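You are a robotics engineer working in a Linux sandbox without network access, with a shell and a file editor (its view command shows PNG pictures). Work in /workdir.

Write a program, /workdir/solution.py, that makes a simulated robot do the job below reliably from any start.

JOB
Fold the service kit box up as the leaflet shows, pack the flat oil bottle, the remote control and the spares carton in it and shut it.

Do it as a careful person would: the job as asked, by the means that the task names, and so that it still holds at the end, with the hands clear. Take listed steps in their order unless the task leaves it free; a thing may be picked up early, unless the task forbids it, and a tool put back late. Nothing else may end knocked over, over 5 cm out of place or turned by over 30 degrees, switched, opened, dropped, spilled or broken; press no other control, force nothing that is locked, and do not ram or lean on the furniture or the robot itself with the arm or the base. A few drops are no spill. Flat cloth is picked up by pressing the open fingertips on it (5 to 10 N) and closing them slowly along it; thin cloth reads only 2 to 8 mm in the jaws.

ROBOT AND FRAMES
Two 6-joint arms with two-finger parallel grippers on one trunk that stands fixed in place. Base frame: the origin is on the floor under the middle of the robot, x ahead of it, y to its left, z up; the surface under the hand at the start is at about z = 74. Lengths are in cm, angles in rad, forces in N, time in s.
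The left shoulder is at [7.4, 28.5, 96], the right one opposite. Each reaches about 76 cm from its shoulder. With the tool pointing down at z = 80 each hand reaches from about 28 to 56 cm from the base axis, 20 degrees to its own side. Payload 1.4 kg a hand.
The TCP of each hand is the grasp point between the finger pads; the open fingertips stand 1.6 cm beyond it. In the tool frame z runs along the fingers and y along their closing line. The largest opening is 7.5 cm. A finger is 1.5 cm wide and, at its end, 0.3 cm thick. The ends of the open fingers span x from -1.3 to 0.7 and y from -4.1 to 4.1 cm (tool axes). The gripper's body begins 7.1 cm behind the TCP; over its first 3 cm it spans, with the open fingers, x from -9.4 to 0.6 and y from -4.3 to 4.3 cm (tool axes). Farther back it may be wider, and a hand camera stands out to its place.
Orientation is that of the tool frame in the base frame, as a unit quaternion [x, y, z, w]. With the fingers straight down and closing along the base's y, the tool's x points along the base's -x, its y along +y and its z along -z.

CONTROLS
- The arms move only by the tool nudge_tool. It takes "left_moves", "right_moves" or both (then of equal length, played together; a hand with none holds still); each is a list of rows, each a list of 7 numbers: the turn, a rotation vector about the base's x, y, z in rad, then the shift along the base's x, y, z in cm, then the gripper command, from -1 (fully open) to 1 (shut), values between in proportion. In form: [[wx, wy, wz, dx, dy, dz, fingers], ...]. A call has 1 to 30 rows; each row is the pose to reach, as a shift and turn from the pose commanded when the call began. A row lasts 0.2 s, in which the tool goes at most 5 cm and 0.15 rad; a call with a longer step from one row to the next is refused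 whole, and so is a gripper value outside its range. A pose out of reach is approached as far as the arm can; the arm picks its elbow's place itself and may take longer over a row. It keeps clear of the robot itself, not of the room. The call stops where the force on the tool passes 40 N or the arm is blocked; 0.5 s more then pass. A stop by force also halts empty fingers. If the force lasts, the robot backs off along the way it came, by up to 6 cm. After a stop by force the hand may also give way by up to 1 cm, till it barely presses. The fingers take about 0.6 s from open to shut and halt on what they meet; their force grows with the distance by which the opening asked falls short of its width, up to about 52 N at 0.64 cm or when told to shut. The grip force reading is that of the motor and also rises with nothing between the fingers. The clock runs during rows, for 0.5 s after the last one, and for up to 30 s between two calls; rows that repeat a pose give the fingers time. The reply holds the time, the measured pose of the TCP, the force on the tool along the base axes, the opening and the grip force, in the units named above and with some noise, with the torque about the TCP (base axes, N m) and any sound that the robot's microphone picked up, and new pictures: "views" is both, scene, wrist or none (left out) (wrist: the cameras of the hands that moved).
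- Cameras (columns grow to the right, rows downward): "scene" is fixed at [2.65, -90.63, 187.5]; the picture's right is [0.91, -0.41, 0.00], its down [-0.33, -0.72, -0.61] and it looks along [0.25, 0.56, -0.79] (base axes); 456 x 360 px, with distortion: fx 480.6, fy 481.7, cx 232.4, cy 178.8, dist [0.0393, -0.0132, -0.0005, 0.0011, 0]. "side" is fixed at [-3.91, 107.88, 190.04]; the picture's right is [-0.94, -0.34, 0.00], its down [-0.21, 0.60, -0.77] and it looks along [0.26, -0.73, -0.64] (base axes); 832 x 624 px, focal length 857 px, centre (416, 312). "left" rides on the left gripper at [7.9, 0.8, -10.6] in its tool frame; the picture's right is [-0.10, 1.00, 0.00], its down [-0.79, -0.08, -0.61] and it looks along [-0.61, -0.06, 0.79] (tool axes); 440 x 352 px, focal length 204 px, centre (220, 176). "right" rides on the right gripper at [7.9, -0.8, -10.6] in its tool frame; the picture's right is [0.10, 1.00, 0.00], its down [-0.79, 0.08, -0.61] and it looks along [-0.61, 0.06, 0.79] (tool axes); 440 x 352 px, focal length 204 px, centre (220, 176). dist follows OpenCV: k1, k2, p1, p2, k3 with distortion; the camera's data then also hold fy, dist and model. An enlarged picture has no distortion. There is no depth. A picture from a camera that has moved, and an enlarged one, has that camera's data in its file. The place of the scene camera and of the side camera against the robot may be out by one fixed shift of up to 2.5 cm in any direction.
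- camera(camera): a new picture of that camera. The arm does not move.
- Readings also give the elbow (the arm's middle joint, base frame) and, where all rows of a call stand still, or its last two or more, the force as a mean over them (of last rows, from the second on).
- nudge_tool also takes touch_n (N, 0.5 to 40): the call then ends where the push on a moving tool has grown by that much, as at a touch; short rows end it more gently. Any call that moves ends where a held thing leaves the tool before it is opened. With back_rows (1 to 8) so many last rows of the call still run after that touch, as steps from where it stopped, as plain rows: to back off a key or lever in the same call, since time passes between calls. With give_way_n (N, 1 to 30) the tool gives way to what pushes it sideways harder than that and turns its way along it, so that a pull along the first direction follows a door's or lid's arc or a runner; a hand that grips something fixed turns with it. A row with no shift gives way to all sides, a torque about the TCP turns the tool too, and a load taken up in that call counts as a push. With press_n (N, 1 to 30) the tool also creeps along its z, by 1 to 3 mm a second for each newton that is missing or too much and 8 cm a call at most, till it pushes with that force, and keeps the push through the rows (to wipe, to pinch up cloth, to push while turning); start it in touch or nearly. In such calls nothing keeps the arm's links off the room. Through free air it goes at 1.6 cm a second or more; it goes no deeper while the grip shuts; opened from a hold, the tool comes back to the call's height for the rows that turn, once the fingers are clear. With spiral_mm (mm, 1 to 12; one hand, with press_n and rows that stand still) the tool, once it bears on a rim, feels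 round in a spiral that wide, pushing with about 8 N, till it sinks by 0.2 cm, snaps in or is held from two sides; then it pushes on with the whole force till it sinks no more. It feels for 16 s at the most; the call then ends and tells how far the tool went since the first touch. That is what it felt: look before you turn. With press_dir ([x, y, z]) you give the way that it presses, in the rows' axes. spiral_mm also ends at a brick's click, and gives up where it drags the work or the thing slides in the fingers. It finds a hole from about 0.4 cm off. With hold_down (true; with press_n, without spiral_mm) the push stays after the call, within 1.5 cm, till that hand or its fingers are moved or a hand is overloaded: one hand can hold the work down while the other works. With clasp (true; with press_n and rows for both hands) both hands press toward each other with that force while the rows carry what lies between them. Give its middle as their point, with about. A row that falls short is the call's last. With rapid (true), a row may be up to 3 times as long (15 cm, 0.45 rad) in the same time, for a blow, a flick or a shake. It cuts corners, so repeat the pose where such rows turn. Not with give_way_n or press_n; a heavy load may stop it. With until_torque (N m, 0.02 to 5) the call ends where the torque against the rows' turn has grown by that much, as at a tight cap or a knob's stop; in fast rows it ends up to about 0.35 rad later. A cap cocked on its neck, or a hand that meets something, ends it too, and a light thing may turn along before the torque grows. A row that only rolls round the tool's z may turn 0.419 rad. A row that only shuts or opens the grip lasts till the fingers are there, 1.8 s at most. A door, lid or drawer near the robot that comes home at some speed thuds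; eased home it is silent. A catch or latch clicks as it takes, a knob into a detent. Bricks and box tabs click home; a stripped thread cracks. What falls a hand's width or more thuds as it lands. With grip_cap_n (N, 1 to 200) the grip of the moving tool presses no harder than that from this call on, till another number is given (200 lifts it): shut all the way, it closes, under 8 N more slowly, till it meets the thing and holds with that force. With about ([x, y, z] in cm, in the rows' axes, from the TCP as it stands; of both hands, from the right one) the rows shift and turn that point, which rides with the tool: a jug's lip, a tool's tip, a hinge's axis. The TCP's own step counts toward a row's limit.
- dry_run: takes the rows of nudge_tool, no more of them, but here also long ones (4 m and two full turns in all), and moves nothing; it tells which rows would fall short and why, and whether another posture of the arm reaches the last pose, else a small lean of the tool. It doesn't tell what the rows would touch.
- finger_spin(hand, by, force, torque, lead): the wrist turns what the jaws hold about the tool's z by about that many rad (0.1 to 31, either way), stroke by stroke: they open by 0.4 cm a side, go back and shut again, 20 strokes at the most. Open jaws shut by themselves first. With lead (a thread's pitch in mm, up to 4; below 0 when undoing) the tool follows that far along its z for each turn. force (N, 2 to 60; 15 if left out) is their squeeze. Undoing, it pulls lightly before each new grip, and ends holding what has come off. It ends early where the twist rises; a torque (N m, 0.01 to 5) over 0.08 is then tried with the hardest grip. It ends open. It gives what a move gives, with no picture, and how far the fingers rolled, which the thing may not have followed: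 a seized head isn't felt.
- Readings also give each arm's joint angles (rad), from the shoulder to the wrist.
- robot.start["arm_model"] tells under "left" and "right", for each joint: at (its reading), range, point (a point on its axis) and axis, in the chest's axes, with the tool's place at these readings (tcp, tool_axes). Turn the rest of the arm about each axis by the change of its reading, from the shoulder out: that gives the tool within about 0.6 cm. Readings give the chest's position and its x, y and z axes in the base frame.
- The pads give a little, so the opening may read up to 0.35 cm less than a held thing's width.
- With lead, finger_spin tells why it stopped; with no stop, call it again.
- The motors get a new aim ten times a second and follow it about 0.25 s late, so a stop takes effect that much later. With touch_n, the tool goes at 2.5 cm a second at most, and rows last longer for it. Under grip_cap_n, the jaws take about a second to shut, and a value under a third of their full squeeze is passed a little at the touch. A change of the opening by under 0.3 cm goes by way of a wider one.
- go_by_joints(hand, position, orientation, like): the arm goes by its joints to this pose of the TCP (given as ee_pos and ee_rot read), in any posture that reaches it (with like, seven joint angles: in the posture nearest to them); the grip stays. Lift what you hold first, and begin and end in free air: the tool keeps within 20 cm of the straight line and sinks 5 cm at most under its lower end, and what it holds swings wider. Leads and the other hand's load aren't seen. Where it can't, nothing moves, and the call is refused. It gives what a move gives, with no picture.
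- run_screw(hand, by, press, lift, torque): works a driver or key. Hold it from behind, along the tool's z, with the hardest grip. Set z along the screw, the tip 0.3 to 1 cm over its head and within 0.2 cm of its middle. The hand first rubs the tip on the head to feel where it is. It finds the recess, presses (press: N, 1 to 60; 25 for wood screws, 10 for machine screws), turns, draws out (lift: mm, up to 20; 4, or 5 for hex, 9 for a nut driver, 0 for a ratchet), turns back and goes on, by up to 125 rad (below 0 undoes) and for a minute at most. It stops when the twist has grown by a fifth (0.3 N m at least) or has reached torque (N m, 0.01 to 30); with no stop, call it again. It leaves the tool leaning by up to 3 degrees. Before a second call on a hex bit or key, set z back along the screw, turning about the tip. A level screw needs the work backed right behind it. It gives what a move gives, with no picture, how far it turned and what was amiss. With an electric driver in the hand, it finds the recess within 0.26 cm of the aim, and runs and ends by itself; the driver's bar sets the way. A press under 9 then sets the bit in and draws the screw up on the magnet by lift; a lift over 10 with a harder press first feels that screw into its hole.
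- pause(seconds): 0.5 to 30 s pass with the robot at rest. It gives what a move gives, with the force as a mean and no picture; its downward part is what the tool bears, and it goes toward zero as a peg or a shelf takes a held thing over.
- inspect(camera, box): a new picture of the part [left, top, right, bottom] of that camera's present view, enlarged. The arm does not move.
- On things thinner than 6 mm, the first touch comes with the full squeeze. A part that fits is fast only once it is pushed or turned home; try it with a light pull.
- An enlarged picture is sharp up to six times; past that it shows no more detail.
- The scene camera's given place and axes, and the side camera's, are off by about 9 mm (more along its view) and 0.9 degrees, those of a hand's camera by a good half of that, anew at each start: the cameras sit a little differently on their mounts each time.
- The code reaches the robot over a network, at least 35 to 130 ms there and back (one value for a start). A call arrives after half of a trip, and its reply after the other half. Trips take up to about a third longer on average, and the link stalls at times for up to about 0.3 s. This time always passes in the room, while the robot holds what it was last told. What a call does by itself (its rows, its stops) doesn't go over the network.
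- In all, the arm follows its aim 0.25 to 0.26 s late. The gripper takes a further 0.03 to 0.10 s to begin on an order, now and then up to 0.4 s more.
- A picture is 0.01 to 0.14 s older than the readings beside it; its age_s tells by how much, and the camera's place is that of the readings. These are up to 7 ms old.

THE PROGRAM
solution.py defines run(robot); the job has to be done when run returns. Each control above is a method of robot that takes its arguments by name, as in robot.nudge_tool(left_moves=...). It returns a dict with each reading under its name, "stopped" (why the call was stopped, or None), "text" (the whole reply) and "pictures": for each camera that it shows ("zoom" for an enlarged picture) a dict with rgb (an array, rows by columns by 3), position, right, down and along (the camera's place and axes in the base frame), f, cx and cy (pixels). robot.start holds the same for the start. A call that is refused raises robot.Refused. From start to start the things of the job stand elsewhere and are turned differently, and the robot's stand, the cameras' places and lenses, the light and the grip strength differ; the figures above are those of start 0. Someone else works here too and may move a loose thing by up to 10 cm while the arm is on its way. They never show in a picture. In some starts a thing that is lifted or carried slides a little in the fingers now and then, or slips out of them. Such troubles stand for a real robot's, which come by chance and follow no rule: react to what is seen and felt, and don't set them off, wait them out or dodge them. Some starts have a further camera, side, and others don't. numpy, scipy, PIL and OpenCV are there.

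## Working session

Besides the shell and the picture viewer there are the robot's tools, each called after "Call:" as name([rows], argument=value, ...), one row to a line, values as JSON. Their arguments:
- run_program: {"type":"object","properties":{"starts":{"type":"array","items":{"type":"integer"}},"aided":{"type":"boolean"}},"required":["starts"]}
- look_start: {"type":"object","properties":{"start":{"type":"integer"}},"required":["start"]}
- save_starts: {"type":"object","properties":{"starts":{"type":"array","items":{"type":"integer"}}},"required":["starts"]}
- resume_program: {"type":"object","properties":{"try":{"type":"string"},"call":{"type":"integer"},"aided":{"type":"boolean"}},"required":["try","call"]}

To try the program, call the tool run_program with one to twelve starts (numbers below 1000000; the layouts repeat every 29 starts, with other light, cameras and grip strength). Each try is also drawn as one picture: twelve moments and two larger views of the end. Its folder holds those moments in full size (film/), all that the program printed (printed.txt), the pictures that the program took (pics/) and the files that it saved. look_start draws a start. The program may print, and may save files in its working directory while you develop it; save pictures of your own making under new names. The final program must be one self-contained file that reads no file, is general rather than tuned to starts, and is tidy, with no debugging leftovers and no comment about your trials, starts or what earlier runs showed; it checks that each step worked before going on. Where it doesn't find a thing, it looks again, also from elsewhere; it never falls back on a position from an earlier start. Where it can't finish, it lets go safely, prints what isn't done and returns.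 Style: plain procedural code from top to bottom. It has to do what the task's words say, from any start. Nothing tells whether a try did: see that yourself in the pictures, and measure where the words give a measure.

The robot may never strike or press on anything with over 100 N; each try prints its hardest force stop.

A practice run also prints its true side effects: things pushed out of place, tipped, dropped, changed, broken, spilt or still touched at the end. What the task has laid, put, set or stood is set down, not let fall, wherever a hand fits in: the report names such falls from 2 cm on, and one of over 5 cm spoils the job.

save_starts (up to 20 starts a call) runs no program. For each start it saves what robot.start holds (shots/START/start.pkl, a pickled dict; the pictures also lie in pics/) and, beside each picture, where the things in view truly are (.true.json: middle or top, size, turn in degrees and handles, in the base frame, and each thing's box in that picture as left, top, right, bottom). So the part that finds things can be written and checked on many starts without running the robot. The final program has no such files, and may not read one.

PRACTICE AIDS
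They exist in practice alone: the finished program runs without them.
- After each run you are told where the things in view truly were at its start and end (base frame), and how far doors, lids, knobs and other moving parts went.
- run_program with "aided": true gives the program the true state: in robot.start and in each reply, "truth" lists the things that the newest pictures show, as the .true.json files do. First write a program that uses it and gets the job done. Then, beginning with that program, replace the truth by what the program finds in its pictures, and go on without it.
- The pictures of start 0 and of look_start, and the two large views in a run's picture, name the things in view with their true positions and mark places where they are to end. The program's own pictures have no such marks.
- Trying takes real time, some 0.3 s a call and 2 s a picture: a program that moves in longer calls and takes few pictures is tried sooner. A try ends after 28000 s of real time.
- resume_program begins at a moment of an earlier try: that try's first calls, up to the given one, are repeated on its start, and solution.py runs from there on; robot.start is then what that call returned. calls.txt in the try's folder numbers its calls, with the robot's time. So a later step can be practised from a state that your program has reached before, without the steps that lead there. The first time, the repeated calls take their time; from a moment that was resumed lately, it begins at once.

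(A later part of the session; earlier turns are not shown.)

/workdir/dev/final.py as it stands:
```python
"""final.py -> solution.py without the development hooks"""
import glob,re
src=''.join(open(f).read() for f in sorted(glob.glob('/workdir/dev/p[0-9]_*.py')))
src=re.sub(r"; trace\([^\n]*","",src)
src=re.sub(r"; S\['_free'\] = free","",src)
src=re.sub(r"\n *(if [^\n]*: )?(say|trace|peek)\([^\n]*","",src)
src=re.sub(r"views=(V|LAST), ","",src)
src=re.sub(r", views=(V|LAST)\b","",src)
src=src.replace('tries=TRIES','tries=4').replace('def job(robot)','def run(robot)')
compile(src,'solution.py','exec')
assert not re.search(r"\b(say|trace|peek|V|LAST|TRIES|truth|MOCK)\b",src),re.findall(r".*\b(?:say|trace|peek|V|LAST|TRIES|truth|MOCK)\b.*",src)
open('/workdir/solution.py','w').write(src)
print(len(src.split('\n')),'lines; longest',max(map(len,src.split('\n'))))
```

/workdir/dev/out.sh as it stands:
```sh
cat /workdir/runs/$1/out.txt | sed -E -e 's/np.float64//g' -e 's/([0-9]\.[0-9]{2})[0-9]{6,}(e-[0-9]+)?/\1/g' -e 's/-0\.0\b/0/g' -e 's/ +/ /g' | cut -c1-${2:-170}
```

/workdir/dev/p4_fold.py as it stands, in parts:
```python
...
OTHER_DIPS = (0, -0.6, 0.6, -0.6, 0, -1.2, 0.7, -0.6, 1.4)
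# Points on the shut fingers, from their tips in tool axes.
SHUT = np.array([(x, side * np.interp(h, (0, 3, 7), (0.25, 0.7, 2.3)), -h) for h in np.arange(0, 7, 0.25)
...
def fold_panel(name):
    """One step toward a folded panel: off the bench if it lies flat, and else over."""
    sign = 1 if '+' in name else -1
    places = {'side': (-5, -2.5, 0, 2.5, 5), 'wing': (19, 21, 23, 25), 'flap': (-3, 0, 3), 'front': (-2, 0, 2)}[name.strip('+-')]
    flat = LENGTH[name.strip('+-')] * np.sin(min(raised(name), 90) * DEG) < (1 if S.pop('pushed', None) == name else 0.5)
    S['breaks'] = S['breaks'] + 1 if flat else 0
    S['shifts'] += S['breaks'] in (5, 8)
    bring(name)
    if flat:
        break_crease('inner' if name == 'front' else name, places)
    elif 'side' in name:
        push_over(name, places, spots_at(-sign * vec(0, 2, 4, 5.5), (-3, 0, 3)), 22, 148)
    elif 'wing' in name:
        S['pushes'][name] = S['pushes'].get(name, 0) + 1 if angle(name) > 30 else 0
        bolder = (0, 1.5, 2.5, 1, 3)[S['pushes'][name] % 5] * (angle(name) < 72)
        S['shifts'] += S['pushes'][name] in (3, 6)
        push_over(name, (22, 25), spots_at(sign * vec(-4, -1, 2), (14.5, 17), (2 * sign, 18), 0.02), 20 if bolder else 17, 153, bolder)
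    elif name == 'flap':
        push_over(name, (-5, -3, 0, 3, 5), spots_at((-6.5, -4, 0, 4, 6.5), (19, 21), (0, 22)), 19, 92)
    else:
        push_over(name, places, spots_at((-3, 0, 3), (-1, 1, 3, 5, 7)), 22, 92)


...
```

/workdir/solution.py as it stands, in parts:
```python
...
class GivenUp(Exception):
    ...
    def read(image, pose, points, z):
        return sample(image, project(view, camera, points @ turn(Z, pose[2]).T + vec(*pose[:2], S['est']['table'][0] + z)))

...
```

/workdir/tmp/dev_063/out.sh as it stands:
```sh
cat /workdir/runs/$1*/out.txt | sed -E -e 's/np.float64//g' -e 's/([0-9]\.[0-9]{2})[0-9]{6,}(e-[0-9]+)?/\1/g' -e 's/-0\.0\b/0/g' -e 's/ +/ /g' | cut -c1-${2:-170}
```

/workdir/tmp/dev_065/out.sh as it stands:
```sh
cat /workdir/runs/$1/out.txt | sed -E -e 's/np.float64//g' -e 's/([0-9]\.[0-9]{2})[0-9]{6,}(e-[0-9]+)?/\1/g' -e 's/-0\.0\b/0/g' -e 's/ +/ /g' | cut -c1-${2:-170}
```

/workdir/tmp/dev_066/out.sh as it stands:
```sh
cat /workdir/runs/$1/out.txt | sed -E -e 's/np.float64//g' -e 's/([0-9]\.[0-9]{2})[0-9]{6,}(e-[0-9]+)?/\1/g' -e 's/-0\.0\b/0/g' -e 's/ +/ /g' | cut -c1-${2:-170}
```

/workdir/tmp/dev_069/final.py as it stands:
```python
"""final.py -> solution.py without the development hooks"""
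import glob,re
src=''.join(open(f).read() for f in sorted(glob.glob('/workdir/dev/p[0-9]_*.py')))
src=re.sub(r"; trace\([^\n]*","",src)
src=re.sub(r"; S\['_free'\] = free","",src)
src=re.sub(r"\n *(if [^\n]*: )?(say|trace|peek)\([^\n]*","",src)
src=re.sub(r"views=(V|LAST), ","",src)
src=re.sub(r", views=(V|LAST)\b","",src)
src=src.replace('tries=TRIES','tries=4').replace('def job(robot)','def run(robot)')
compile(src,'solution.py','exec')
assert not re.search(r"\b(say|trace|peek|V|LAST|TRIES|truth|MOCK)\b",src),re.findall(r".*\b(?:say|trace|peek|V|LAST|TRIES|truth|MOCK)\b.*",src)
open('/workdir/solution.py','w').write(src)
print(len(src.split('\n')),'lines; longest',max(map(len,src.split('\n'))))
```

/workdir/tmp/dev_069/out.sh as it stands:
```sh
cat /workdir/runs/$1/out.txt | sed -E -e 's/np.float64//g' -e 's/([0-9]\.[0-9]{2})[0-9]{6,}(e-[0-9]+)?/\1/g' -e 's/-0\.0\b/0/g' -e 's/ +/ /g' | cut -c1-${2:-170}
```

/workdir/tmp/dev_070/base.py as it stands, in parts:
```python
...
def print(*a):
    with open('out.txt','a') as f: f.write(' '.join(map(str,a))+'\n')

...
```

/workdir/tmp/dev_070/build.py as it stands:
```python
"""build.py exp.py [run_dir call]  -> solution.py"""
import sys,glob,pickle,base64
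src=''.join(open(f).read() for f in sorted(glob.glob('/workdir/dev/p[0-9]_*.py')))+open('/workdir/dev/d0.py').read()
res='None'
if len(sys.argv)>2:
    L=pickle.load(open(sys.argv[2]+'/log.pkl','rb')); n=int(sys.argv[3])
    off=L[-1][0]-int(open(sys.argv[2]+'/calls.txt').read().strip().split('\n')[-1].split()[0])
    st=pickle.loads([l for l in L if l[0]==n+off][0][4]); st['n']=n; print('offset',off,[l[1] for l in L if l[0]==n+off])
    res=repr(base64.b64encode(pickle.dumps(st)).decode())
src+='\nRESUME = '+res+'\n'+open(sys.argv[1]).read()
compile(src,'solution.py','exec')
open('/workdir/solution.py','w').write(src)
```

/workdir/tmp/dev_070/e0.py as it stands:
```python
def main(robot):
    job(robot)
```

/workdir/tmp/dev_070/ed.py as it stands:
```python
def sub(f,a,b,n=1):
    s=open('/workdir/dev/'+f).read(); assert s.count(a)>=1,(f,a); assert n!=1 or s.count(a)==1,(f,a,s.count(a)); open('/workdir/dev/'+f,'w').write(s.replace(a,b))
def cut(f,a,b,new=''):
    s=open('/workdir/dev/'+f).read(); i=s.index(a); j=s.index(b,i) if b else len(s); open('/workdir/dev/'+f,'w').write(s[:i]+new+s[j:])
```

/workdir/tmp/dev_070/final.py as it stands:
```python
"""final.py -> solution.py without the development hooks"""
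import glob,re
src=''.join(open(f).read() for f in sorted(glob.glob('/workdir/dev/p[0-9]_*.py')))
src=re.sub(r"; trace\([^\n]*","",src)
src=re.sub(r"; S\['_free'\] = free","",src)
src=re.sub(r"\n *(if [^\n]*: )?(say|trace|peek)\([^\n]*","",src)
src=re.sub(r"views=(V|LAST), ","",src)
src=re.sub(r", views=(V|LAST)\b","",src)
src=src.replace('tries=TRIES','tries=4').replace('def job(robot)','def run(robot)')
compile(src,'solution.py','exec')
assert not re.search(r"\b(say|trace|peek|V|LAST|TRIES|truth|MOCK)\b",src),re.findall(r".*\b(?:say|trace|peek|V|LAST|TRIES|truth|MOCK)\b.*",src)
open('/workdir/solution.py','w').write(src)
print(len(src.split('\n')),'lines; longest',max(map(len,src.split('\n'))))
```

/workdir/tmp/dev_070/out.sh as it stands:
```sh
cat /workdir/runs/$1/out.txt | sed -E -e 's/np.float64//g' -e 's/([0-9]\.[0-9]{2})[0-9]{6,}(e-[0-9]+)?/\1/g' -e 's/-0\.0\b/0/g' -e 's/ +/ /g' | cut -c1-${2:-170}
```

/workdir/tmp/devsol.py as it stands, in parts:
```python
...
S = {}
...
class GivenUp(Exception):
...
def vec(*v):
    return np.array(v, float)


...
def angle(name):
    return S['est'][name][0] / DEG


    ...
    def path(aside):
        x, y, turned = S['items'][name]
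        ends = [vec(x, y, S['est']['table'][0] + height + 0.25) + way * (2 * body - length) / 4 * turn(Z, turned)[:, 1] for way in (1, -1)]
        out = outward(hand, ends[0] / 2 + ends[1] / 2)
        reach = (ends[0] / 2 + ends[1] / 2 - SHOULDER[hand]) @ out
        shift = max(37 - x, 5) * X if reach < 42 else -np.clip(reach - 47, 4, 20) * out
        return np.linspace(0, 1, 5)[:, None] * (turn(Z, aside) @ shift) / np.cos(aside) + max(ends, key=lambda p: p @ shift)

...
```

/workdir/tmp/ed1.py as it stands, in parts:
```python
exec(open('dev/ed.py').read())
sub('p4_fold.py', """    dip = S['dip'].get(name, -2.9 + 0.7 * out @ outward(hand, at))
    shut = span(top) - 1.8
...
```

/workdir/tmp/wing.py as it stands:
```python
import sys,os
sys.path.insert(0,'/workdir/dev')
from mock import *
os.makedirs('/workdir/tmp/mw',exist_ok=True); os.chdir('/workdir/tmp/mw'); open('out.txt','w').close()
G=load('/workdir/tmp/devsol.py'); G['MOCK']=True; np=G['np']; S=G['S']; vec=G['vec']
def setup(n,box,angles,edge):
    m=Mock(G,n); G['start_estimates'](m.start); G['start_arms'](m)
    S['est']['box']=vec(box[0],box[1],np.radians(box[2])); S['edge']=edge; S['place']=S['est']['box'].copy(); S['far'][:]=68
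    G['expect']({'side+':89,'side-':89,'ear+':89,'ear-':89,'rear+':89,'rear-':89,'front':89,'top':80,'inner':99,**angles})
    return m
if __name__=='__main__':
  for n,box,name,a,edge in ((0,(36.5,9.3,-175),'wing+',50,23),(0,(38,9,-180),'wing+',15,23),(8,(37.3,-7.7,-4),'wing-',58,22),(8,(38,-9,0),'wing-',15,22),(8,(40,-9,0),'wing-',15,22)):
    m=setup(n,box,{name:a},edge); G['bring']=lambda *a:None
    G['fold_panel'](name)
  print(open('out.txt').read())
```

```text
truly, at the start (base frame, cm): service kit box middle [47.8, 7.6, 74.1], turned 152.0 degrees; flat oil bottle middle [37.1, -31.6, 75.0], turned -77.0 degrees; service kit box inside top [47.7, 7.5, 74.3], turned 152.0 degrees; remote control middle [54.3, -29.3, 74.8], turned 152.0 degrees; spares carton middle [39.7, 40.6, 75.0], turned -98.0 degrees; service kit box right side middle [36.7, 13.4, 74.1], turned to 0.0 degrees (shut 90.0, open 0.0); service kit box right lid wing middle [27.9, -5.6, 74.1], turned to 0.0 degrees (shut 90.0, open 0.0); service kit box lid middle [38.3, -10.7, 74.1], turned to 0.0 degrees (shut 90.0, open 0.0); service kit box lid flap middle [33.8, -19.2, 74.1], turned to 0.0 degrees (shut 90.0, open 0.0); service kit box right back ear middle [31.8, 4.1, 74.1], turned to 0.0 degrees (shut 90.0, open 0.0); service kit box right front ear middle [41.7, 23.0, 74.1], turned to -0.0 degrees (shut 90.0, open 0.0); service kit box back wall middle [42.9, -1.8, 74.1], turned to -0.0 degrees (shut 90.0, open 0.0); service kit box left lid wing middle [48.4, -16.3, 74.1], turned to 0.0 degrees (shut 90.0, open 0.0); service kit box front wall middle [52.7, 17.0, 74.1], turned to -0.0 degrees (shut 90.0, open 0.0); service kit box left back ear middle [54.1, -7.5, 74.1], turned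 to 0.0 degrees (shut 90.0, open 0.0); service kit box wall top middle [54.0, 19.4, 74.1], turned to -0.0 degrees (shut 90.0, open 0.0)
truly, at the end (base frame, cm): service kit box middle [38.8, 11.0, 74.2], turned 179.0 degrees; flat oil bottle middle [37.1, -31.6, 75.0], turned -77.0 degrees; service kit box inside top [38.8, 10.8, 74.3], turned 179.0 degrees; remote control middle [54.3, -29.3, 74.8], turned 152.0 degrees; spares carton middle [39.7, 40.6, 75.0], turned -98.0 degrees; service kit box inner wall middle [39.2, 27.0, 74.2], turned to -0.0 degrees (shut 90.0, open 0.0); service kit box lid flap middle [38.1, -19.3, 74.2], turned to 0.2 degrees (shut 90.0, open 0.0); service kit box wall top middle [39.2, 24.3, 74.2], turned to 0.5 degrees (shut 90.0, open 0.0); service kit box front wall middle [39.1, 21.5, 74.2], turned to -0.0 degrees (shut 90.0, open 0.0); service kit box lid middle [38.4, -9.7, 74.1], turned to 0.1 degrees (shut 90.0, open 0.0); service kit box right lid wing middle [28.0, -9.7, 75.9], turned to 67.4 degrees (shut 90.0, open 0.0); service kit box right front ear middle [26.5, 22.0, 74.2], turned to 0.0 degrees (shut 90.0, open 0.0); service kit box left front ear middle [51.6, 21.4, 74.2], turned to 0.0 degrees (shut 90.0, open 0.0); service kit box left lid wing middle [49.9, -10.2, 74.2], turned to 0.3 degrees (shut 90.0, open 0.0); service kit box right side middle [26.3, 11.2, 74.2], turned to 0.1 degrees (shut 90.0, open 0.0); service kit box left side middle [51.4, 10.7, 74.2], turned to 0.0 degrees (shut 90.0, open 0.0)
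truly, parts that move: service kit box right side turns from 90 (shut) to 0 (open) degrees: 0 at the start, 0 to 0.1 on the way, 0.1 at the end; service kit box right lid wing turns from 90 (shut) to 0 (open) degrees: 0 at the start, 0 to 124.5 on the way, 67.4 at the end; service kit box lid turns from 90 (shut) to 0 (open) degrees: 0 at the start, 0 to 0.1 on the way, 0.1 at the end; service kit box lid flap turns from 90 (shut) to 0 (open) degrees: 0 at the start, 0 to 0.2 on the way, 0.2 at the end; service kit box right back ear turns from 90 (shut) to 0 (open) degrees: 0 at the start, 0 to 0.1 on the way, 0.1 at the end; service kit box right front ear turns from 90 (shut) to 0 (open) degrees: -0 at the start, -0 to 0.1 on the way, 0 at the end; service kit box back wall turns from 90 (shut) to 0 (open) degrees: -0 at the start, -0.1 to -0 on the way, -0.1 at the end; service kit box left lid wing turns from 90 (shut) to 0 (open) degrees: 0 at the start, 0 to 0.3 on the way, 0.3 at the end
Trying again, because the right hand lost its touch.
Trying again, because the right hand lost its touch.
Trying again, because the right hand lost its touch.

start 151: the program ran to its end; ended at 447 s after 177 calls; force stops 0; side effects: none; picture: runs/071_start151/film.png
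truly, at the start (base frame, cm): service kit box middle [48.4, -14.9, 74.1], turned -3.0 degrees; flat oil bottle middle [48.4, -36.0, 75.1], turned 0.0 degrees; service kit box inside top [48.4, -14.8, 74.3], turned -3.0 degrees; remote control middle [58.5, -37.7, 74.8], turned -82.0 degrees; spares carton middle [30.1, 27.9, 75.0], turned -66.0 degrees; service kit box left lid wing middle [37.9, 6.5, 74.1], turned to 0.0 degrees (shut 90.0, open 0.0); service kit box left back ear middle [36.4, -3.8, 74.1], turned to 0.0 degrees (shut 90.0, open 0.0); service kit box left side middle [35.9, -14.3, 74.1], turned to 0.0 degrees (shut 90.0, open 0.0); service kit box lid middle [49.4, 5.7, 74.1], turned to -0.0 degrees (shut 90.0, open 0.0); service kit box back wall middle [48.9, -4.4, 74.1], turned to -0.0 degrees (shut 90.0, open 0.0); service kit box lid flap middle [49.9, 15.3, 74.1], turned to 0.0 degrees (shut 90.0, open 0.0); service kit box left front ear middle [35.4, -25.1, 74.1], turned to 0.0 degrees (shut 90.0, open 0.0); iron flywheel middle [45.5, -84.5, 75.2], turned -65.0 degrees; service kit box right lid wing middle [61.0, 5.4, 74.1], turned to 0.0 degrees (shut 90.0, open 0.0); service kit box right back ear middle [61.5, -5.0, 74.1], turned to 0.0 degrees (shut 90.0, open 0.0); service kit box front wall middle [47.9, -25.5, 74.1], turned to -0.0 degrees (shut 90.0, open 0.0)
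truly, at the end (base frame, cm): service kit box middle [38.3, -12.9, 74.2], turned -2.0 degrees; flat oil bottle middle [38.7, -38.9, 75.0], turned 89.0 degrees; service kit box inside top [38.3, -12.7, 74.3], turned -2.0 degrees; remote control middle [58.5, -37.7, 74.8], turned -82.0 degrees; spares carton middle [30.1, 27.9, 75.0], turned -66.0 degrees; service kit box lid flap middle [39.1, 17.3, 74.2], turned to 0.2 degrees (shut 90.0, open 0.0); service kit box inner wall middle [37.9, -28.9, 74.2], turned to -0.0 degrees (shut 90.0, open 0.0); service kit box wall top middle [37.9, -26.2, 74.2], turned to 0.5 degrees (shut 90.0, open 0.0); service kit box front wall middle [38.0, -23.5, 74.2], turned to -0.1 degrees (shut 90.0, open 0.0); service kit box lid middle [38.9, 7.7, 74.1], turned to 0.1 degrees (shut 90.0, open 0.0); service kit box left lid wing middle [28.4, 8.3, 75.8], turned to 65.3 degrees (shut 90.0, open 0.0); service kit box right front ear middle [50.6, -24.0, 74.2], turned to 0.0 degrees (shut 90.0, open 0.0); service kit box left front ear middle [25.5, -23.3, 74.2], turned to 0.0 degrees (shut 90.0, open 0.0); service kit box right lid wing middle [50.4, 7.7, 74.2], turned to 0.2 degrees (shut 90.0, open 0.0); service kit box back wall middle [38.6, -2.3, 74.2], turned to -0.1 degrees (shut 90.0, open 0.0); service kit box right side middle [50.9, -13.3, 74.2], turned to 0.1 degrees (shut 90.0, open 0.0)
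truly, parts that move: service kit box left lid wing turns from 90 (shut) to 0 (open) degrees: 0 at the start, 0 to 119.9 on the way, 65.3 at the end; service kit box left back ear turns from 90 (shut) to 0 (open) degrees: 0 at the start, 0 to 0.1 on the way, 0.1 at the end; service kit box left side turns from 90 (shut) to 0 (open) degrees: 0 at the start, 0 to 0.1 on the way, 0.1 at the end; service kit box lid turns from 90 (shut) to 0 (open) degrees: -0 at the start, -0 to 0.2 on the way, 0.1 at the end; service kit box back wall turns from 90 (shut) to 0 (open) degrees: -0 at the start, -0.2 to -0 on the way, -0.1 at the end; service kit box lid flap turns from 90 (shut) to 0 (open) degrees: 0 at the start, 0 to 0.2 on the way, 0.2 at the end; service kit box left front ear turns from 90 (shut) to 0 (open) degrees: 0 at the start, 0 to 0 on the way, 0 at the end; service kit box right lid wing turns from 90 (shut) to 0 (open) degrees: 0 at the start, 0 to 0.2 on the way, 0.2 at the end
Trying again, because the left hand lost its touch.
Trying again, because the left hand lost its touch.
Trying again, because the left hand lost its touch.

start 22: the program ran to its end; ended at 372 s after 144 calls; force stops 0; side effects: none; picture: runs/071_start22/film.png
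truly, at the start (base frame, cm): service kit box middle [41.1, 8.3, 74.1], turned -173.0 degrees; flat oil bottle middle [66.3, -25.1, 75.0], turned -105.0 degrees; service kit box inside top [41.1, 8.1, 74.3], turned -173.0 degrees; remote control middle [48.2, -31.6, 74.8], turned 36.0 degrees; spares carton middle [39.1, 35.6, 75.0], turned 65.0 degrees; service kit box right lid wing middle [32.1, -13.9, 74.1], turned to 0.0 degrees (shut 90.0, open 0.0); service kit box right back ear middle [29.9, -3.6, 74.1], turned to 0.0 degrees (shut 90.0, open 0.0); service kit box right front ear middle [27.4, 17.5, 74.1], turned to -0.0 degrees (shut 90.0, open 0.0); service kit box right side middle [28.6, 6.8, 74.1], turned to 0.0 degrees (shut 90.0, open 0.0); service kit box lid middle [43.5, -12.2, 74.1], turned to 0.0 degrees (shut 90.0, open 0.0); service kit box front wall middle [39.9, 18.8, 74.1], turned to -0.0 degrees (shut 90.0, open 0.0); service kit box wall top middle [39.5, 21.5, 74.1], turned to -0.0 degrees (shut 90.0, open 0.0); service kit box back wall middle [42.3, -2.2, 74.1], turned to -0.0 degrees (shut 90.0, open 0.0); service kit box inner wall middle [39.2, 24.2, 74.1], turned to 0.0 degrees (shut 90.0, open 0.0); service kit box lid flap middle [44.7, -21.7, 74.1], turned to 0.0 degrees (shut 90.0, open 0.0); service kit box left lid wing middle [55.0, -11.2, 74.1], turned to 0.0 degrees (shut 90.0, open 0.0)
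truly, at the end (base frame, cm): service kit box middle [38.8, 9.6, 74.2], turned -176.0 degrees; flat oil bottle middle [66.3, -25.1, 75.0], turned -105.0 degrees; service kit box inside top [38.8, 9.4, 74.3], turned -176.0 degrees; remote control middle [48.2, -31.6, 74.8], turned 36.0 degrees; spares carton middle [39.1, 35.6, 75.0], turned 65.0 degrees; service kit box lid flap middle [40.8, -20.6, 74.2], turned to 0.4 degrees (shut 90.0, open 0.0); service kit box inner wall middle [37.7, 25.5, 74.2], turned to -0.0 degrees (shut 90.0, open 0.0); service kit box wall top middle [37.9, 22.8, 74.2], turned to 0.3 degrees (shut 90.0, open 0.0); service kit box front wall middle [38.0, 20.1, 74.2], turned to -0.0 degrees (shut 90.0, open 0.0); service kit box lid middle [40.1, -11.0, 74.1], turned to 0.1 degrees (shut 90.0, open 0.0); service kit box right lid wing middle [29.7, -12.0, 75.8], turned to 66.1 degrees (shut 90.0, open 0.0); service kit box left front ear middle [50.6, 21.1, 74.2], turned to 0.1 degrees (shut 90.0, open 0.0); service kit box right front ear middle [25.5, 19.4, 74.2], turned to 0.1 degrees (shut 90.0, open 0.0); service kit box left lid wing middle [51.7, -10.6, 74.2], turned to 0.4 degrees (shut 90.0, open 0.0); service kit box back wall middle [39.5, -1.0, 74.2], turned to -0.1 degrees (shut 90.0, open 0.0); service kit box left side middle [51.3, 10.4, 74.2], turned to 0.0 degrees (shut 90.0, open 0.0)
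truly, parts that move: service kit box right lid wing turns from 90 (shut) to 0 (open) degrees: 0 at the start, 0 to 119 on the way, 66.1 at the end; service kit box right back ear turns from 90 (shut) to 0 (open) degrees: 0 at the start, 0 to 0.2 on the way, 0.1 at the end; service kit box right front ear turns from 90 (shut) to 0 (open) degrees: -0 at the start, -0 to 0.1 on the way, 0.1 at the end; service kit box right side turns from 90 (shut) to 0 (open) degrees: 0 at the start, 0 to 0.1 on the way, 0.1 at the end; service kit box lid turns from 90 (shut) to 0 (open) degrees: 0 at the start, 0 to 0.2 on the way, 0.1 at the end; service kit box front wall turns from 90 (shut) to 0 (open) degrees: -0 at the start, -0 to -0 on the way, -0 at the end; service kit box wall top turns from 90 (shut) to 0 (open) degrees: -0 at the start, -0 to 0.3 on the way, 0.3 at the end; service kit box back wall turns from 90 (shut) to 0 (open) degrees: -0 at the start, -0.2 to -0 on the way, -0.1 at the end
Trying again, because the right hand lost its touch.
Trying again, because the right hand lost its touch.
```

```bash
cd /workdir; cp tmp/solution_070.py solution.py; python3 - <<'E'
import glob,re
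for f in sorted(glob.glob('/workdir/runs/071_start*/out.txt')):
    L=open(f).read().split('\n'); out=[]
    for i,l in enumerate(L):
        m=re.match(r'\[(\d+)\] BOLD (wing.) (\S+) begin (\S+)',l)
        if not m: continue
        mx=0; end=''
        for k in L[i+1:]:
            if 'SEEN' in k: end+=' '+' '.join(re.findall(r'wing.=\S+',k)); break
            a=re.search(re.escape(m.group(2))+r'=(\d+)',k)
            if a: mx=max(mx,int(a.group(1)))
            if 'TROUBLE' in k: end+=' LOST'
        print(f.split('/')[-2][9:],m.group(1),m.group(2),'bold',m.group(3),'begin',m.group(4)[:4],'max',mx,end,'|',L[i+1].split('push')[-1][:70])
E
for n in 146 151; do sh dev/out.sh 071_start$n 130 | awk '/BOLD/{c++} c==2||c==3' ; done
```

```text
10 73 wing- bold 0 begin 22.1 max 159  wing-=94/95 |  wing- left (25, -0.2, 0.3, 1) hold (4.2, -2.0, 17.0, -0.02, 0.34)
10 121 wing+ bold 0 begin 8.04 max 105  wing+=54/56 |  wing+ left (25, -0.13, -0.15, -1) hold (3.79, -1.0, 17.0, 0.16, 0.19)
10 143 wing+ bold 1.5 begin 55.9 max 172  wing+=97/98 |  wing+ left (25, -0.2, -0.3, -1) hold (3.63, -1.0, 14.5, -0.15, 0.2)
128 49 wing- bold 0 begin 17.6 max 152  wing-=91/91 |  wing- left (25, -0.2, 0.3, 1) hold (4.21, -2.0, 17.0, -0.02, 0.34)
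128 91 wing+ bold 0 begin 8.75 max 112  wing+=58/60 |  wing+ left (25, -0.13, -0.3, -1) hold (4.77, -1.0, 17.0, 0.17, 0.18)
128 113 wing+ bold 1.5 begin 59.7 max 141  wing+=83/84 |  wing+ left (25, -0.2, -0.3, -1) hold (3.42, -1.0, 14.5, -0.14, 0.21)
131 67 wing- bold 0 begin 24.6 max 160  wing-=96/97 |  wing- left (25, -0.2, 0.3, 1) hold (4.18, -2.0, 17.0, -0.01, 0.34)
131 128 wing+ bold 0 begin 14.4 max 93  wing+=48/47 |  wing+ left (25, -0.13, -0.15, -1) hold (4.38, -1.0, 14.5, 0.17, 0.18)
131 148 wing+ bold 1.5 begin 47.3 max 95  wing+=51/50 |  wing+ left (25, -0.2, -0.3, -1) hold (3.78, -1.0, 14.5, -0.15, 0.2)
131 182 wing+ bold 2.5 begin 50.5 max 102  wing+=55/56 |  wing+ left (25, -0.2, -0.3, -1) hold (3.71, -1.0, 14.5, -0.15, 0.2)
145 89 wing+ bold 0 begin 19.5 max 82  wing+=47/46 |  wing+ right (25, -0.2, -0.3, -1) hold (4.2, 2.0, 17.0, -0.04, -0.34)
145 117 wing+ bold 1.5 begin 46.1 max 151  wing+=90/90 |  wing+ right (25, -0.2, -0.3, -1) hold (3.85, 2.0, 17.0, -0.04, -0.34)
146 57 wing+ bold 0 begin 13.9 max 108  wing+=56/56 |  wing+ right (25, -0.06, -0.3, -1) hold (4.4, 2.0, 14.5, -0.16, -0.2)
146 78 wing+ bold 1.5 begin 56.4 max 94  LOST wing+=60/61 |  wing+ right (25, -0.2, -0.3, -1) hold (3.88, 2.0, 17.0, -0.04, -0.34)
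146 101 wing+ bold 2.5 begin 60.7 max 102  LOST wing+=60/60 |  wing+ right (25, -0.2, -0.3, -1) hold (3.66, 2.0, 17.0, -0.04, -0.34)
146 124 wing+ bold 1 begin 59.9 max 124  wing+=67/68 |  wing+ right (25, -0.2, -0.3, -1) hold (4.0, 2.0, 17.0, -0.04, -0.34)
146 157 wing+ bold 3 begin 67.2 max 112  LOST wing+=67/67 |  wing+ right (25, -0.13, -0.45, -1) hold (4.11, 2.0, 17.0, -0.16, -0.2
151 60 wing- bold 0 begin 17.8 max 101  wing-=52/53 |  wing- left (25, -0.2, 0.3, 1) hold (4.46, -2.0, 17.0, -0.03, 0.34)
151 82 wing- bold 1.5 begin 53.2 max 93  LOST wing-=61/62 |  wing- left (25, -0.2, 0.3, 1) hold (3.84, -2.0, 17.0, -0.03, 0.34)
151 102 wing- bold 2.5 begin 61.6 max 105  LOST wing-=61/62 |  wing- left (25, -0.2, 0.3, 1) hold (3.62, -2.0, 17.0, -0.03, 0.34)
151 125 wing- bold 1 begin 61.5 max 120  wing-=65/66 |  wing- left (25, -0.2, 0.3, 1) hold (3.96, -2.0, 17.0, -0.03, 0.34)
151 155 wing- bold 3 begin 66.0 max 115  LOST wing-=65/67 |  wing- left (25, -0.2, 0.45, 1) hold (4.73, -2.0, 17.0, -0.16, 0.2)
153 95 wing- bold 0 begin 20.1 max 85  wing-=48/49 |  wing- left (25, -0.13, 0.3, 1) hold (4.91, -2.0, 14.5, -0.16, 0.2)
153 121 wing- bold 1.5 begin 48.7 max 151  wing-=90/91 |  wing- left (25, -0.2, 0.3, 1) hold (5.23, -2.0, 14.5, -0.16, 0.2)
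22 57 wing+ bold 0 begin 17.9 max 102  wing+=53/52 |  wing+ right (25, -0.2, -0.3, -1) hold (4.48, 2.0, 17.0, -0.04, -0.34)
22 79 wing+ bold 1.5 begin 51.6 max 94  LOST wing+=63/62 |  wing+ right (25, -0.2, -0.3, -1) hold (3.82, 2.0, 17.0, -0.04, -0.34)
22 102 wing+ bold 2.5 begin 61.9 max 108  LOST wing+=63/62 |  wing+ right (25, -0.2, -0.3, -1) hold (5.1, 2.0, 14.5, -0.15, -0.2)
22 123 wing+ bold 1 begin 62.3 max 119  wing+=66/65 |  wing+ right (25, -0.2, -0.3, -1) hold (3.95, 2.0, 17.0, -0.03, -0.34)
3 78 wing- bold 0 begin 20.2 max 144  wing-=74/75 |  wing- left (25, -0.2, 0.3, 1) hold (4.2, -2.0, 17.0, -0.02, 0.34)
3 108 wing- bold 0.0 begin 74.9 max 156  wing-=93/94 |  wing- left (25, -0.2, 0.3, 1) hold (4.22, -2.0, 17.0, -0.02, 0.34)
5 44 wing- bold 0 begin 20.8 max 153  wing-=92/92 |  wing- left (25, -0.2, 0.3, 1) hold (4.22, -2.0, 17.0, -0.02, 0.34)
5 103 wing+ bold 0 begin 15.5 max 117  wing+=61/64 |  wing+ left (25, -0.2, -0.15, -1) hold (4.74, -1.0, 17.0, 0.16, 0.19)
5 125 wing+ bold 1.5 begin 63.7 max 144  wing+=71/72 |  wing+ left (25, -0.2, -0.3, -1) hold (3.75, -1.0, 14.5, -0.15, 0.2)
5 146 wing+ bold 0.0 begin 72.1 max 158  wing+=95/95 |  wing+ left (25, -0.2, -0.3, -1) hold (3.91, -1.0, 17.0, 0.16, 0.19)
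8 82 wing- bold 0 begin 18.0 max 156  wing-=93/94 |  wing- left (25, -0.06, 0.3, 1) hold (4.15, -2.0, 14.5, -0.16, 0.19)
8 134 wing+ bold 0 begin 14.2 max 116  wing+=61/62 |  wing+ left (25, -0.13, -0.15, -1) hold (4.45, -1.0, 14.5, 0.16, 0.19)
8 156 wing+ bold 1.5 begin 62.0 max 117  wing+=70/72 |  wing+ left (25, -0.2, -0.3, -1) hold (3.39, -1.0, 14.5, -0.16, 0.2)
8 178 wing+ bold 2.5 begin 71.5 max 132  LOST wing+=73/74 |  wing+ left (25, -0.2, -0.3, -1) hold (3.36, -1.0, 14.5, -0.16, 0.2)
[78] BOLD wing+ 1.5 begin 56.48
[78] push wing+ right (25, -0.2, -0.3, -1) hold (3.88, 2.0, 17.0, -0.04, -0.34)
[81] L 2.0,17.0,0.3 miss 0.3,0.0,0.0 tilt 3,20 w 0.0 39N f 0,0,-20 F -1,2,22 
[89] R 11.4,25.0,2.8 miss -0.3,0.1,-0.2 tilt -12,-17 w 6.57 1N f -2,-0,-2 F 3,0,0 wing+=68
[90] R 10.3,25.0,3.4 miss -0.5,0.1,-0.1 tilt -12,-17 w 6.58 1N f -4,-0,-0 F 4,0,-0 wing+=94
[91] R 9.2,25.0,3.4 miss -4.5,-0.4,1.3 tilt -20,-19 w 6.55 0N f -6,1,1 F 0,-0,1 wing+=61
[92] TROUBLE the right hand lost its touch
[101] SEEN t=255 [0.96 0.95] [38.2 9.27 3.16] err [-0.05 0.21 -0. ] wing+=60/61
[101] BOLD wing+ 2.5 begin 60.76
[101] push wing+ right (25, -0.2, -0.3, -1) hold (3.66, 2.0, 17.0, -0.04, -0.34)
[104] L 2.0,17.0,0.3 miss 0.2,0.0,0.1 tilt 3,20 w 0.0 39N f 0,0,-20 F -1,2,21 wing+=60
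[112] R 11.4,25.0,2.8 miss 0.0,0.3,-0.4 tilt -12,-17 w 6.5 0N f -1,-0,-2 F 1,-1,1 wing+=64
[113] R 10.3,25.0,3.5 miss -0.9,0.2,-0.3 tilt -13,-17 w 6.51 2N f -5,-0,-1 F 4,-1,-0 wing+=102
[114] R 9.0,25.0,3.5 miss -4.9,-0.1,1.7 tilt -21,-19 w 6.48 0N f -6,1,3 F 1,-0,1 wing+=60
[115] TROUBLE the right hand lost its touch
[124] SEEN t=307 [0.96 0.95] [38.25 9.3 3.16] err [-0.01 0.24 -0. ] wing+=60/60
[82] BOLD wing- 1.5 begin 53.21
[82] push wing- left (25, -0.2, 0.3, 1) hold (3.84, -2.0, 17.0, -0.03, 0.34)
[85] R -2.0,17.0,0.3 miss 0.2,0,0.5 tilt -2,20 w 0.0 34N f 0,0,-20 F -0,-2,24 box [39.4, -10.4, 74.2] -3.0 t0
[90] L -11.1,25.0,2.7 miss 0.3,0.1,-0.2 tilt 12,-17 w 6.5 1N f 2,-0,-2 F -3,-1,0 wing-=72
[91] L -10.0,25.0,3.2 miss 0.2,0.3,-0.3 tilt 12,-17 w 6.53 2N f 5,-0,-0 F -5,-1,-2 wing-=93
[92] L -8.8,25.0,3.2 miss 4.7,0.2,1.3 tilt 21,-18 w 6.46 0N f 7,0,0 F 1,-0,-2 wing-=61 box [39.4, -10.4, 74.2] -4.0 t0
[93] TROUBLE the left hand lost its touch
[102] SEEN t=263 [0.94 0.95] [39.17 -9.32 -0.04] err [-0.21 0.03 0. ] wing-=61/62
[102] BOLD wing- 2.5 begin 61.61
[102] push wing- left (25, -0.2, 0.3, 1) hold (3.62, -2.0, 17.0, -0.03, 0.34)
[105] R -2.0,17.0,0.3 miss 0.1,0.2,0.4 tilt -2,20 w 0.0 34N f 0,0,-20 F -0,-1,24 
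[113] L -11.1,25.0,2.7 miss 0,0.2,-0.2 tilt 11,-17 w 6.5 0N f 1,-0,-2 F -3,0,0 wing-=67
[114] L -10.0,25.0,3.4 miss 0.9,0.3,0.0 tilt 13,-17 w 6.53 1N f 5,-0,-1 F -4,-0,-2 wing-=105
[115] L -8.6,25.0,3.4 miss 4.7,0.1,1.8 tilt 21,-18 w 6.5 0N f 6,-0,-0 F -1,-1,1 wing-=61
[116] TROUBLE the left hand lost its touch
[125] SEEN t=314 [0.95 0.95] [39.16 -9.34 -0.04] err [-0.22 0.01 -0. ] wing-=61/62
```

```bash
cd /workdir; python3 - <<'E'
exec(open('dev/ed.py').read())
sub('p4_fold.py',"""        bolder = (0, 1.5, 2.5, 1, 3)[S['pushes'][name] % 5] * (angle(name) < 72)
        S['shifts'] += S['pushes'][name] in (3, 6)
""","""        S['shifts'] += S['pushes'][name] in (5, 8)
        bolder = BOLDNESS[S['pushes'][name] % len(BOLDNESS)]
""")
sub('p4_fold.py',"""# Points on the shut fingers""","""# How boldly to push a wing in turn: too meek a finger sticks low on it, too bold a one slips over its edge.
BOLDNESS = (0, 0, 1.5, 0.7, 0, 1.5, 2.2)
# Points on the shut fingers""")
E
python3 dev/build.py dev/e0.py; cp solution.py tmp/devsol.py
cat > tmp/pk3.py <<'E'
import sys; sys.path.insert(0,'/workdir/tmp')
from wing import *
ang={'wing+':96,'wing-':97,'flap':59,'back':22}
m=setup(1,(39.8,13.1,180),ang,23); S['place']=vec(39,11,np.pi); S['T']={}; S['free']=G['true_free']()
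S['items']={'oil bottle':vec(37.1,-31.6,np.radians(-77)),'remote control':vec(54.3,-29.3,np.radians(152)),'spares carton':vec(39.7,40.6,np.radians(-98))}
G['pack_box'](); G['shut_box'](); print(open('out.txt').read(), S['est']['box'])
E
(OMP_NUM_THREADS=1 python3 tmp/pk3.py > tmp/pk3.txt 2>&1 &); sh dev/mall.sh 19; cut -c1-150 tmp/pk3.txt
```

```text
== 19: cpu 59.4 sim 1065 calls 396;
Trying again, because the box is too far from the hand that can take the oil bottle.
[0] TROUBLE the box is too far from the hand that can take the oil bottle
[8] drag left ('side+', 0, 0, 0.0, -1)
[17] carry oil bottle right (-1, 1, -0.3, 0)
[29] carry remote control right (1, 1, -0.0, 0)
[41] carry spares carton left (-1, -1, -0.0, 0)
[53] lower right (0.25, 0.9, 0.25) hold (4.56, 3.0, -7.95, -0.16, -0.46)
[63] tuck (0, -0.0, 1, 25)
[66] post (0.05, 0.9, 0.25) (0.37, 0.37) [-0.14  0.21 -0.97]
 [37.02306977  9.35900317  3.14159265]
```

```bash
cd /workdir; python3 dev/final.py; python3 -m py_compile solution.py; grep -nE "say\(|trace\(|peek\(|\bV\b|LAST|TRIES|_free|truth|open\(" solution.py; rm -rf tmp/dev_072; cp -r dev tmp/dev_072; cp solution.py tmp/solution_072.py; diff tmp/solution_070.py solution.py
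```

```text
1972 lines; longest 158
374c374
<     S.update(mount={}, cast={}, items={}, felt={}, dip={}, shifts=0, breaks=0, rolls=0, clicked=False, far=np.full(len(MAP_Y), 200.0))
---
>     S.update(mount={}, cast={}, items={}, felt={}, dip={}, pushes={}, shifts=0, breaks=0, rolls=0, clicked=False, far=np.full(len(MAP_Y), 200.0))
1268a1269,1270
> # How boldly to push a wing in turn: too meek a finger sticks low on it, too bold a one slips over its edge.
> BOLDNESS = (0, 0, 1.5, 0.7, 0, 1.5, 2.2)
1338,1339c1340,1342
< def push_over(name, places, spots, force, upto):
<     """The other hand holds the card down while a finger gets under a panel's raised edge and takes it over."""
---
> def push_over(name, places, spots, force, upto, bolder=0):
>     """The other hand holds the card down while a finger gets under a panel's raised edge and takes it over.
>     The bolder it is, the harder it pushes and the longer it stays high on the panel."""
1352a1356,1357
>         early = bolder * np.interp(a, (68, 84, 126, 150), (0, 1, 1, 0))
>         tip, f = tip + 0.15 * early * up - bolder * np.interp(a, (84, 114), (0, 0.35)) * out, f - 1.3 * early * out
1417c1422,1425
<         push_over(name, (22, 25), spots_at(sign * vec(-4, -1, 2), (14.5, 17), (2 * sign, 18), 0.02), 17, 153)
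---
>         S['pushes'][name] = S['pushes'].get(name, 0) + 1 if angle(name) > 30 else 0
>         S['shifts'] += S['pushes'][name] in (5, 8)
>         bolder = BOLDNESS[S['pushes'][name] % len(BOLDNESS)]
>         push_over(name, (22, 25), spots_at(sign * vec(-4, -1, 2), (14.5, 17), (2 * sign, 18), 0.02), 20 if bolder else 17, 153, bolder)
1669,1673c1677,1690
<     try:
<         hand, option = choose(ends, ((1, -1), (1, -1), np.arange(-0.45, 0.46, 0.15), (-0.15, 0, 0.15)),
<                               lambda hand, first, second, lean, swing: 0.3 * lean ** 2 + 3 * swing ** 2)
<     except OutOfReach:
<         return draw_in(name)
---
>     def best(count):
>         try:
>             return choose(lambda hand, *o: ends(hand, *o)[:count], ((1, -1), (1, -1), np.arange(-0.45, 0.46, 0.15), (-0.15, 0, 0.15)),
>                           lambda hand, first, second, lean, swing: 0.3 * lean ** 2 + 3 * swing ** 2)
>         except OutOfReach:
>             return None, None
> 
>     hand, option = best(2)
>     if hand is None:
>         taker = best(1)[0]
>         if taker is None or np.linalg.norm(target[:2] - SHOULDER[taker][:2]) < 52 or z == S['est']['table'][0]:
>             return draw_in(name)
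>         S['place'][:2], S['shifts'] = S['est']['box'][:2] - 4.5 * outward(taker, on_box(0, 0))[:2], 0
>         raise Trouble('the box is too far from the hand that can take the %s' % name)
```

Call:
run_program(starts=[157,158,159,160,161,162,163,164,165,166,167,168])

```text
start 157: the program ran to its end; ended at 1571 s after 633 calls; force stops 0; side effects: none; picture: runs/072_start157/film.png
truly, at the start (base frame, cm): service kit box middle [39.0, -18.1, 74.1], turned -34.0 degrees; flat oil bottle middle [25.2, -40.1, 75.0], turned 148.0 degrees; service kit box inside top [39.0, -17.9, 74.3], turned -34.0 degrees; remote control middle [58.5, -38.9, 74.8], turned -55.0 degrees; spares carton middle [56.5, 19.2, 75.0], turned 0.0 degrees; service kit box left back ear middle [34.5, -2.3, 74.1], turned to 0.0 degrees (shut 90.0, open 0.0); service kit box left side middle [28.6, -11.0, 74.1], turned to 0.0 degrees (shut 90.0, open 0.0); service kit box inner wall middle [30.0, -31.3, 74.1], turned to -0.0 degrees (shut 90.0, open 0.0); service kit box wall top middle [31.5, -29.1, 74.1], turned to -0.0 degrees (shut 90.0, open 0.0); service kit box front wall middle [33.0, -26.8, 74.1], turned to -0.0 degrees (shut 90.0, open 0.0); service kit box left lid wing middle [41.2, 5.8, 74.1], turned to 0.0 degrees (shut 90.0, open 0.0); service kit box left front ear middle [22.5, -19.9, 74.1], turned to -0.0 degrees (shut 90.0, open 0.0); service kit box right front ear middle [43.3, -34.0, 74.1], turned to -0.0 degrees (shut 90.0, open 0.0); service kit box back wall middle [44.9, -9.3, 74.1], turned to -0.0 degrees (shut 90.0, open 0.0); service kit box lid middle [50.5, -1.0, 74.1], turned to 0.0 degrees (shut 90.0, open 0.0); service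 kit box right side middle [49.4, -25.1, 74.1], turned to 0.0 degrees (shut 90.0, open 0.0)
truly, at the end (base frame, cm): service kit box middle [37.6, -10.8, 74.1], turned -1.0 degrees; flat oil bottle middle [31.9, -10.8, 75.3], turned -2.0 degrees; service kit box inside top [37.6, -10.7, 74.3], turned -1.0 degrees; remote control middle [43.1, -11.7, 75.1], turned -2.0 degrees; spares carton middle [37.7, -7.3, 75.3], turned 0.0 degrees; red lead middle [26.0, 41.7, 74.3]; service kit box wall top middle [37.4, -18.7, 79.0], turned to 80.1 degrees (shut 90.0, open 0.0); brown lead middle [35.0, 51.2, 74.3]; service kit box front wall middle [37.4, -19.0, 76.6], turned to 89.5 degrees (shut 90.0, open 0.0); service kit box inner wall middle [37.4, -18.3, 76.7], turned to 98.9 degrees (shut 90.0, open 0.0); service kit box left front ear middle [30.2, -18.5, 76.6], turned to 89.6 degrees (shut 90.0, open 0.0); service kit box lid flap middle [37.4, -17.8, 76.6], turned to 86.0 degrees (shut 90.0, open 0.0); red plug middle [28.4, 52.3, 74.6], turned 0.0 degrees; service kit box right front ear middle [44.7, -18.8, 76.6], turned to 89.6 degrees (shut 90.0, open 0.0); red plug middle [23.6, 52.3, 74.6], turned 0.0 degrees; service kit box lid middle [37.6, -10.1, 78.8], turned to 93.8 degrees (shut 90.0, open 0.0)
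truly, parts that move: service kit box left back ear turns from 90 (shut) to 0 (open) degrees: 0 at the start, -36.5 to 153.7 on the way, 89.4 at the end; service kit box left side turns from 90 (shut) to 0 (open) degrees: 0 at the start, 0 to 148.8 on the way, 89.5 at the end; service kit box inner wall turns from 90 (shut) to 0 (open) degrees: -0 at the start, -0.4 to 111.5 on the way, 98.9 at the end; service kit box wall top turns from 90 (shut) to 0 (open) degrees: -0 at the start, -0 to 97.6 on the way, 80.1 at the end; service kit box front wall turns from 90 (shut) to 0 (open) degrees: -0 at the start, -0.2 to 90.6 on the way, 89.5 at the end; service kit box left lid wing turns from 90 (shut) to 0 (open) degrees: 0 at the start, 0 to 163 on the way, 97.1 at the end; service kit box left front ear turns from 90 (shut) to 0 (open) degrees: -0 at the start, -36.6 to 150.9 on the way, 89.6 at the end; service kit box right front ear turns from 90 (shut) to 0 (open) degrees: -0 at the start, -32.7 to 144.7 on the way, 89.6 at the end
Trying again, because a finger came down on the oil bottle.
Trying again, because a finger came down on the remote control.
Trying again, because the remote control is out of reach.
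The box is folded, packed and shut.

start 158: the program ran to its end; ended at 1554 s after 612 calls; force stops 0; side effects: none; picture: runs/072_start158/film.png
truly, at the start (base frame, cm): service kit box middle [41.3, -12.5, 74.1], turned 5.0 degrees; flat oil bottle middle [47.3, -35.9, 75.0], turned -123.0 degrees; service kit box inside top [41.3, -12.3, 74.3], turned 5.0 degrees; remote control middle [70.9, -25.4, 74.8], turned 51.0 degrees; spares carton middle [64.3, 30.0, 75.0], turned -40.0 degrees; service kit box left lid wing middle [28.0, 7.4, 74.1], turned to 0.0 degrees (shut 90.0, open 0.0); service kit box left front ear middle [29.8, -24.3, 74.1], turned to -0.0 degrees (shut 90.0, open 0.0); service kit box left back ear middle [27.9, -3.1, 74.1], turned to 0.0 degrees (shut 90.0, open 0.0); service kit box left side middle [28.8, -13.6, 74.1], turned to 0.0 degrees (shut 90.0, open 0.0); service kit box front wall middle [42.3, -23.0, 74.1], turned to -0.0 degrees (shut 90.0, open 0.0); service kit box wall top middle [42.5, -25.7, 74.1], turned to -0.0 degrees (shut 90.0, open 0.0); service kit box inner wall middle [42.8, -28.4, 74.1], turned to -0.0 degrees (shut 90.0, open 0.0); service kit box lid middle [39.5, 8.1, 74.1], turned to 0.0 degrees (shut 90.0, open 0.0); service kit box back wall middle [40.4, -1.9, 74.1], turned to -0.0 degrees (shut 90.0, open 0.0); service kit box lid flap middle [38.6, 17.7, 74.1], turned to 0.0 degrees (shut 90.0, open 0.0); service kit box right front ear middle [54.8, -22.0, 74.1], turned to -0.0 degrees (shut 90.0, open 0.0)
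truly, at the end (base frame, cm): service kit box middle [40.3, -9.5, 74.1], turned -3.0 degrees; flat oil bottle middle [34.4, -9.9, 75.3], turned -2.0 degrees; service kit box inside top [40.3, -9.3, 74.3], turned -3.0 degrees; remote control middle [46.1, -10.0, 75.1], turned 178.0 degrees; spares carton middle [40.2, -5.2, 75.3], turned 177.0 degrees; red lead middle [36.0, 46.7, 74.3]; service kit box wall top middle [39.9, -17.3, 79.0], turned to 79.7 degrees (shut 90.0, open 0.0); service kit box left front ear middle [32.7, -17.0, 76.6], turned to 89.6 degrees (shut 90.0, open 0.0); service kit box front wall middle [39.9, -17.7, 76.6], turned to 89.5 degrees (shut 90.0, open 0.0); service kit box inner wall middle [39.9, -16.9, 76.7], turned to 99.4 degrees (shut 90.0, open 0.0); service kit box lid flap middle [40.0, -16.5, 76.7], turned to 86.3 degrees (shut 90.0, open 0.0); service kit box right front ear middle [47.2, -17.6, 76.6], turned to 89.6 degrees (shut 90.0, open 0.0); service kit box lid middle [40.3, -8.8, 78.8], turned to 93.4 degrees (shut 90.0, open 0.0); service kit box left side middle [30.1, -9.0, 76.6], turned to 89.5 degrees (shut 90.0, open 0.0); service kit box left lid wing middle [30.8, -8.6, 77.0], turned to 95.0 degrees (shut 90.0, open 0.0); service kit box right lid wing middle [49.9, -9.5, 77.0], turned to 93.8 degrees (shut 90.0, open 0.0)
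truly, parts that move: service kit box left lid wing turns from 90 (shut) to 0 (open) degrees: 0 at the start, 0 to 159.7 on the way, 95 at the end; service kit box left front ear turns from 90 (shut) to 0 (open) degrees: -0 at the start, -32.2 to 151.2 on the way, 89.6 at the end; service kit box left back ear turns from 90 (shut) to 0 (open) degrees: 0 at the start, -32.1 to 153.9 on the way, 89.4 at the end; service kit box left side turns from 90 (shut) to 0 (open) degrees: 0 at the start, 0 to 147.7 on the way, 89.5 at the end; service kit box front wall turns from 90 (shut) to 0 (open) degrees: -0 at the start, -0.2 to 90.6 on the way, 89.5 at the end; service kit box wall top turns from 90 (shut) to 0 (open) degrees: -0 at the start, -0 to 97.9 on the way, 79.7 at the end; service kit box inner wall turns from 90 (shut) to 0 (open) degrees: -0 at the start, -1.5 to 109 on the way, 99.4 at the end; service kit box lid turns from 90 (shut) to 0 (open) degrees: 0 at the start, -0.4 to 93.4 on the way, 93.4 at the end
The box is folded, packed and shut.

start 159: the program ran to its end; ended at 1542 s after 596 calls; force stops 0; side effects: none; picture: runs/072_start159/film.png
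truly, at the start (base frame, cm): service kit box middle [47.6, -1.7, 74.1], turned -3.0 degrees; flat oil bottle middle [28.5, -24.2, 75.0], turned 167.0 degrees; service kit box inside top [47.6, -1.5, 74.3], turned -3.0 degrees; remote control middle [38.6, -27.3, 74.8], turned 150.0 degrees; spares carton middle [34.5, 36.1, 75.0], turned 168.0 degrees; service kit box left back ear middle [35.7, 9.6, 74.1], turned to 0.0 degrees (shut 90.0, open 0.0); service kit box left lid wing middle [37.3, 19.9, 74.1], turned to 0.0 degrees (shut 90.0, open 0.0); service kit box left front ear middle [34.5, -11.7, 74.1], turned to -0.0 degrees (shut 90.0, open 0.0); service kit box inner wall middle [46.7, -17.6, 74.1], turned to 0.0 degrees (shut 90.0, open 0.0); service kit box left side middle [35.1, -1.0, 74.1], turned to 0.0 degrees (shut 90.0, open 0.0); service kit box wall top middle [46.9, -15.0, 74.1], turned to -0.0 degrees (shut 90.0, open 0.0); service kit box front wall middle [47.0, -12.2, 74.1], turned to -0.0 degrees (shut 90.0, open 0.0); service kit box back wall middle [48.2, 8.9, 74.1], turned to -0.0 degrees (shut 90.0, open 0.0); service kit box lid middle [48.8, 18.9, 74.1], turned to 0.0 degrees (shut 90.0, open 0.0); service kit box lid flap middle [49.3, 28.5, 74.1], turned to 0.0 degrees (shut 90.0, open 0.0); service kit box right front ear middle [59.5, -13.1, 74.1], turned to -0.0 degrees (shut 90.0, open 0.0)
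truly, at the end (base frame, cm): service kit box middle [39.2, -7.6, 74.1], turned -2.0 degrees; flat oil bottle middle [33.4, -8.2, 75.3], turned 177.0 degrees; service kit box inside top [39.2, -7.5, 74.3], turned -2.0 degrees; remote control middle [45.0, -7.9, 75.1], turned 177.0 degrees; spares carton middle [39.6, -4.1, 75.3], turned -3.0 degrees; service kit box wall top middle [38.9, -15.5, 79.0], turned to 80.3 degrees (shut 90.0, open 0.0); service kit box front wall middle [38.9, -15.8, 76.6], turned to 89.5 degrees (shut 90.0, open 0.0); service kit box left front ear middle [31.6, -15.2, 76.6], turned to 89.6 degrees (shut 90.0, open 0.0); service kit box inner wall middle [38.9, -15.1, 76.7], turned to 98.7 degrees (shut 90.0, open 0.0); service kit box lid flap middle [38.9, -14.7, 76.8], turned to 86.3 degrees (shut 90.0, open 0.0); red lead middle [31.0, 56.7, 74.3]; service kit box right front ear middle [46.1, -15.8, 76.6], turned to 89.6 degrees (shut 90.0, open 0.0); service kit box lid middle [39.3, -6.9, 78.8], turned to 93.4 degrees (shut 90.0, open 0.0); service kit box left lid wing middle [29.8, -6.8, 77.0], turned to 96.1 degrees (shut 90.0, open 0.0); service kit box left side middle [29.1, -7.2, 76.6], turned to 89.4 degrees (shut 90.0, open 0.0); service kit box right lid wing middle [48.7, -7.6, 77.0], turned to 98.3 degrees (shut 90.0, open 0.0)
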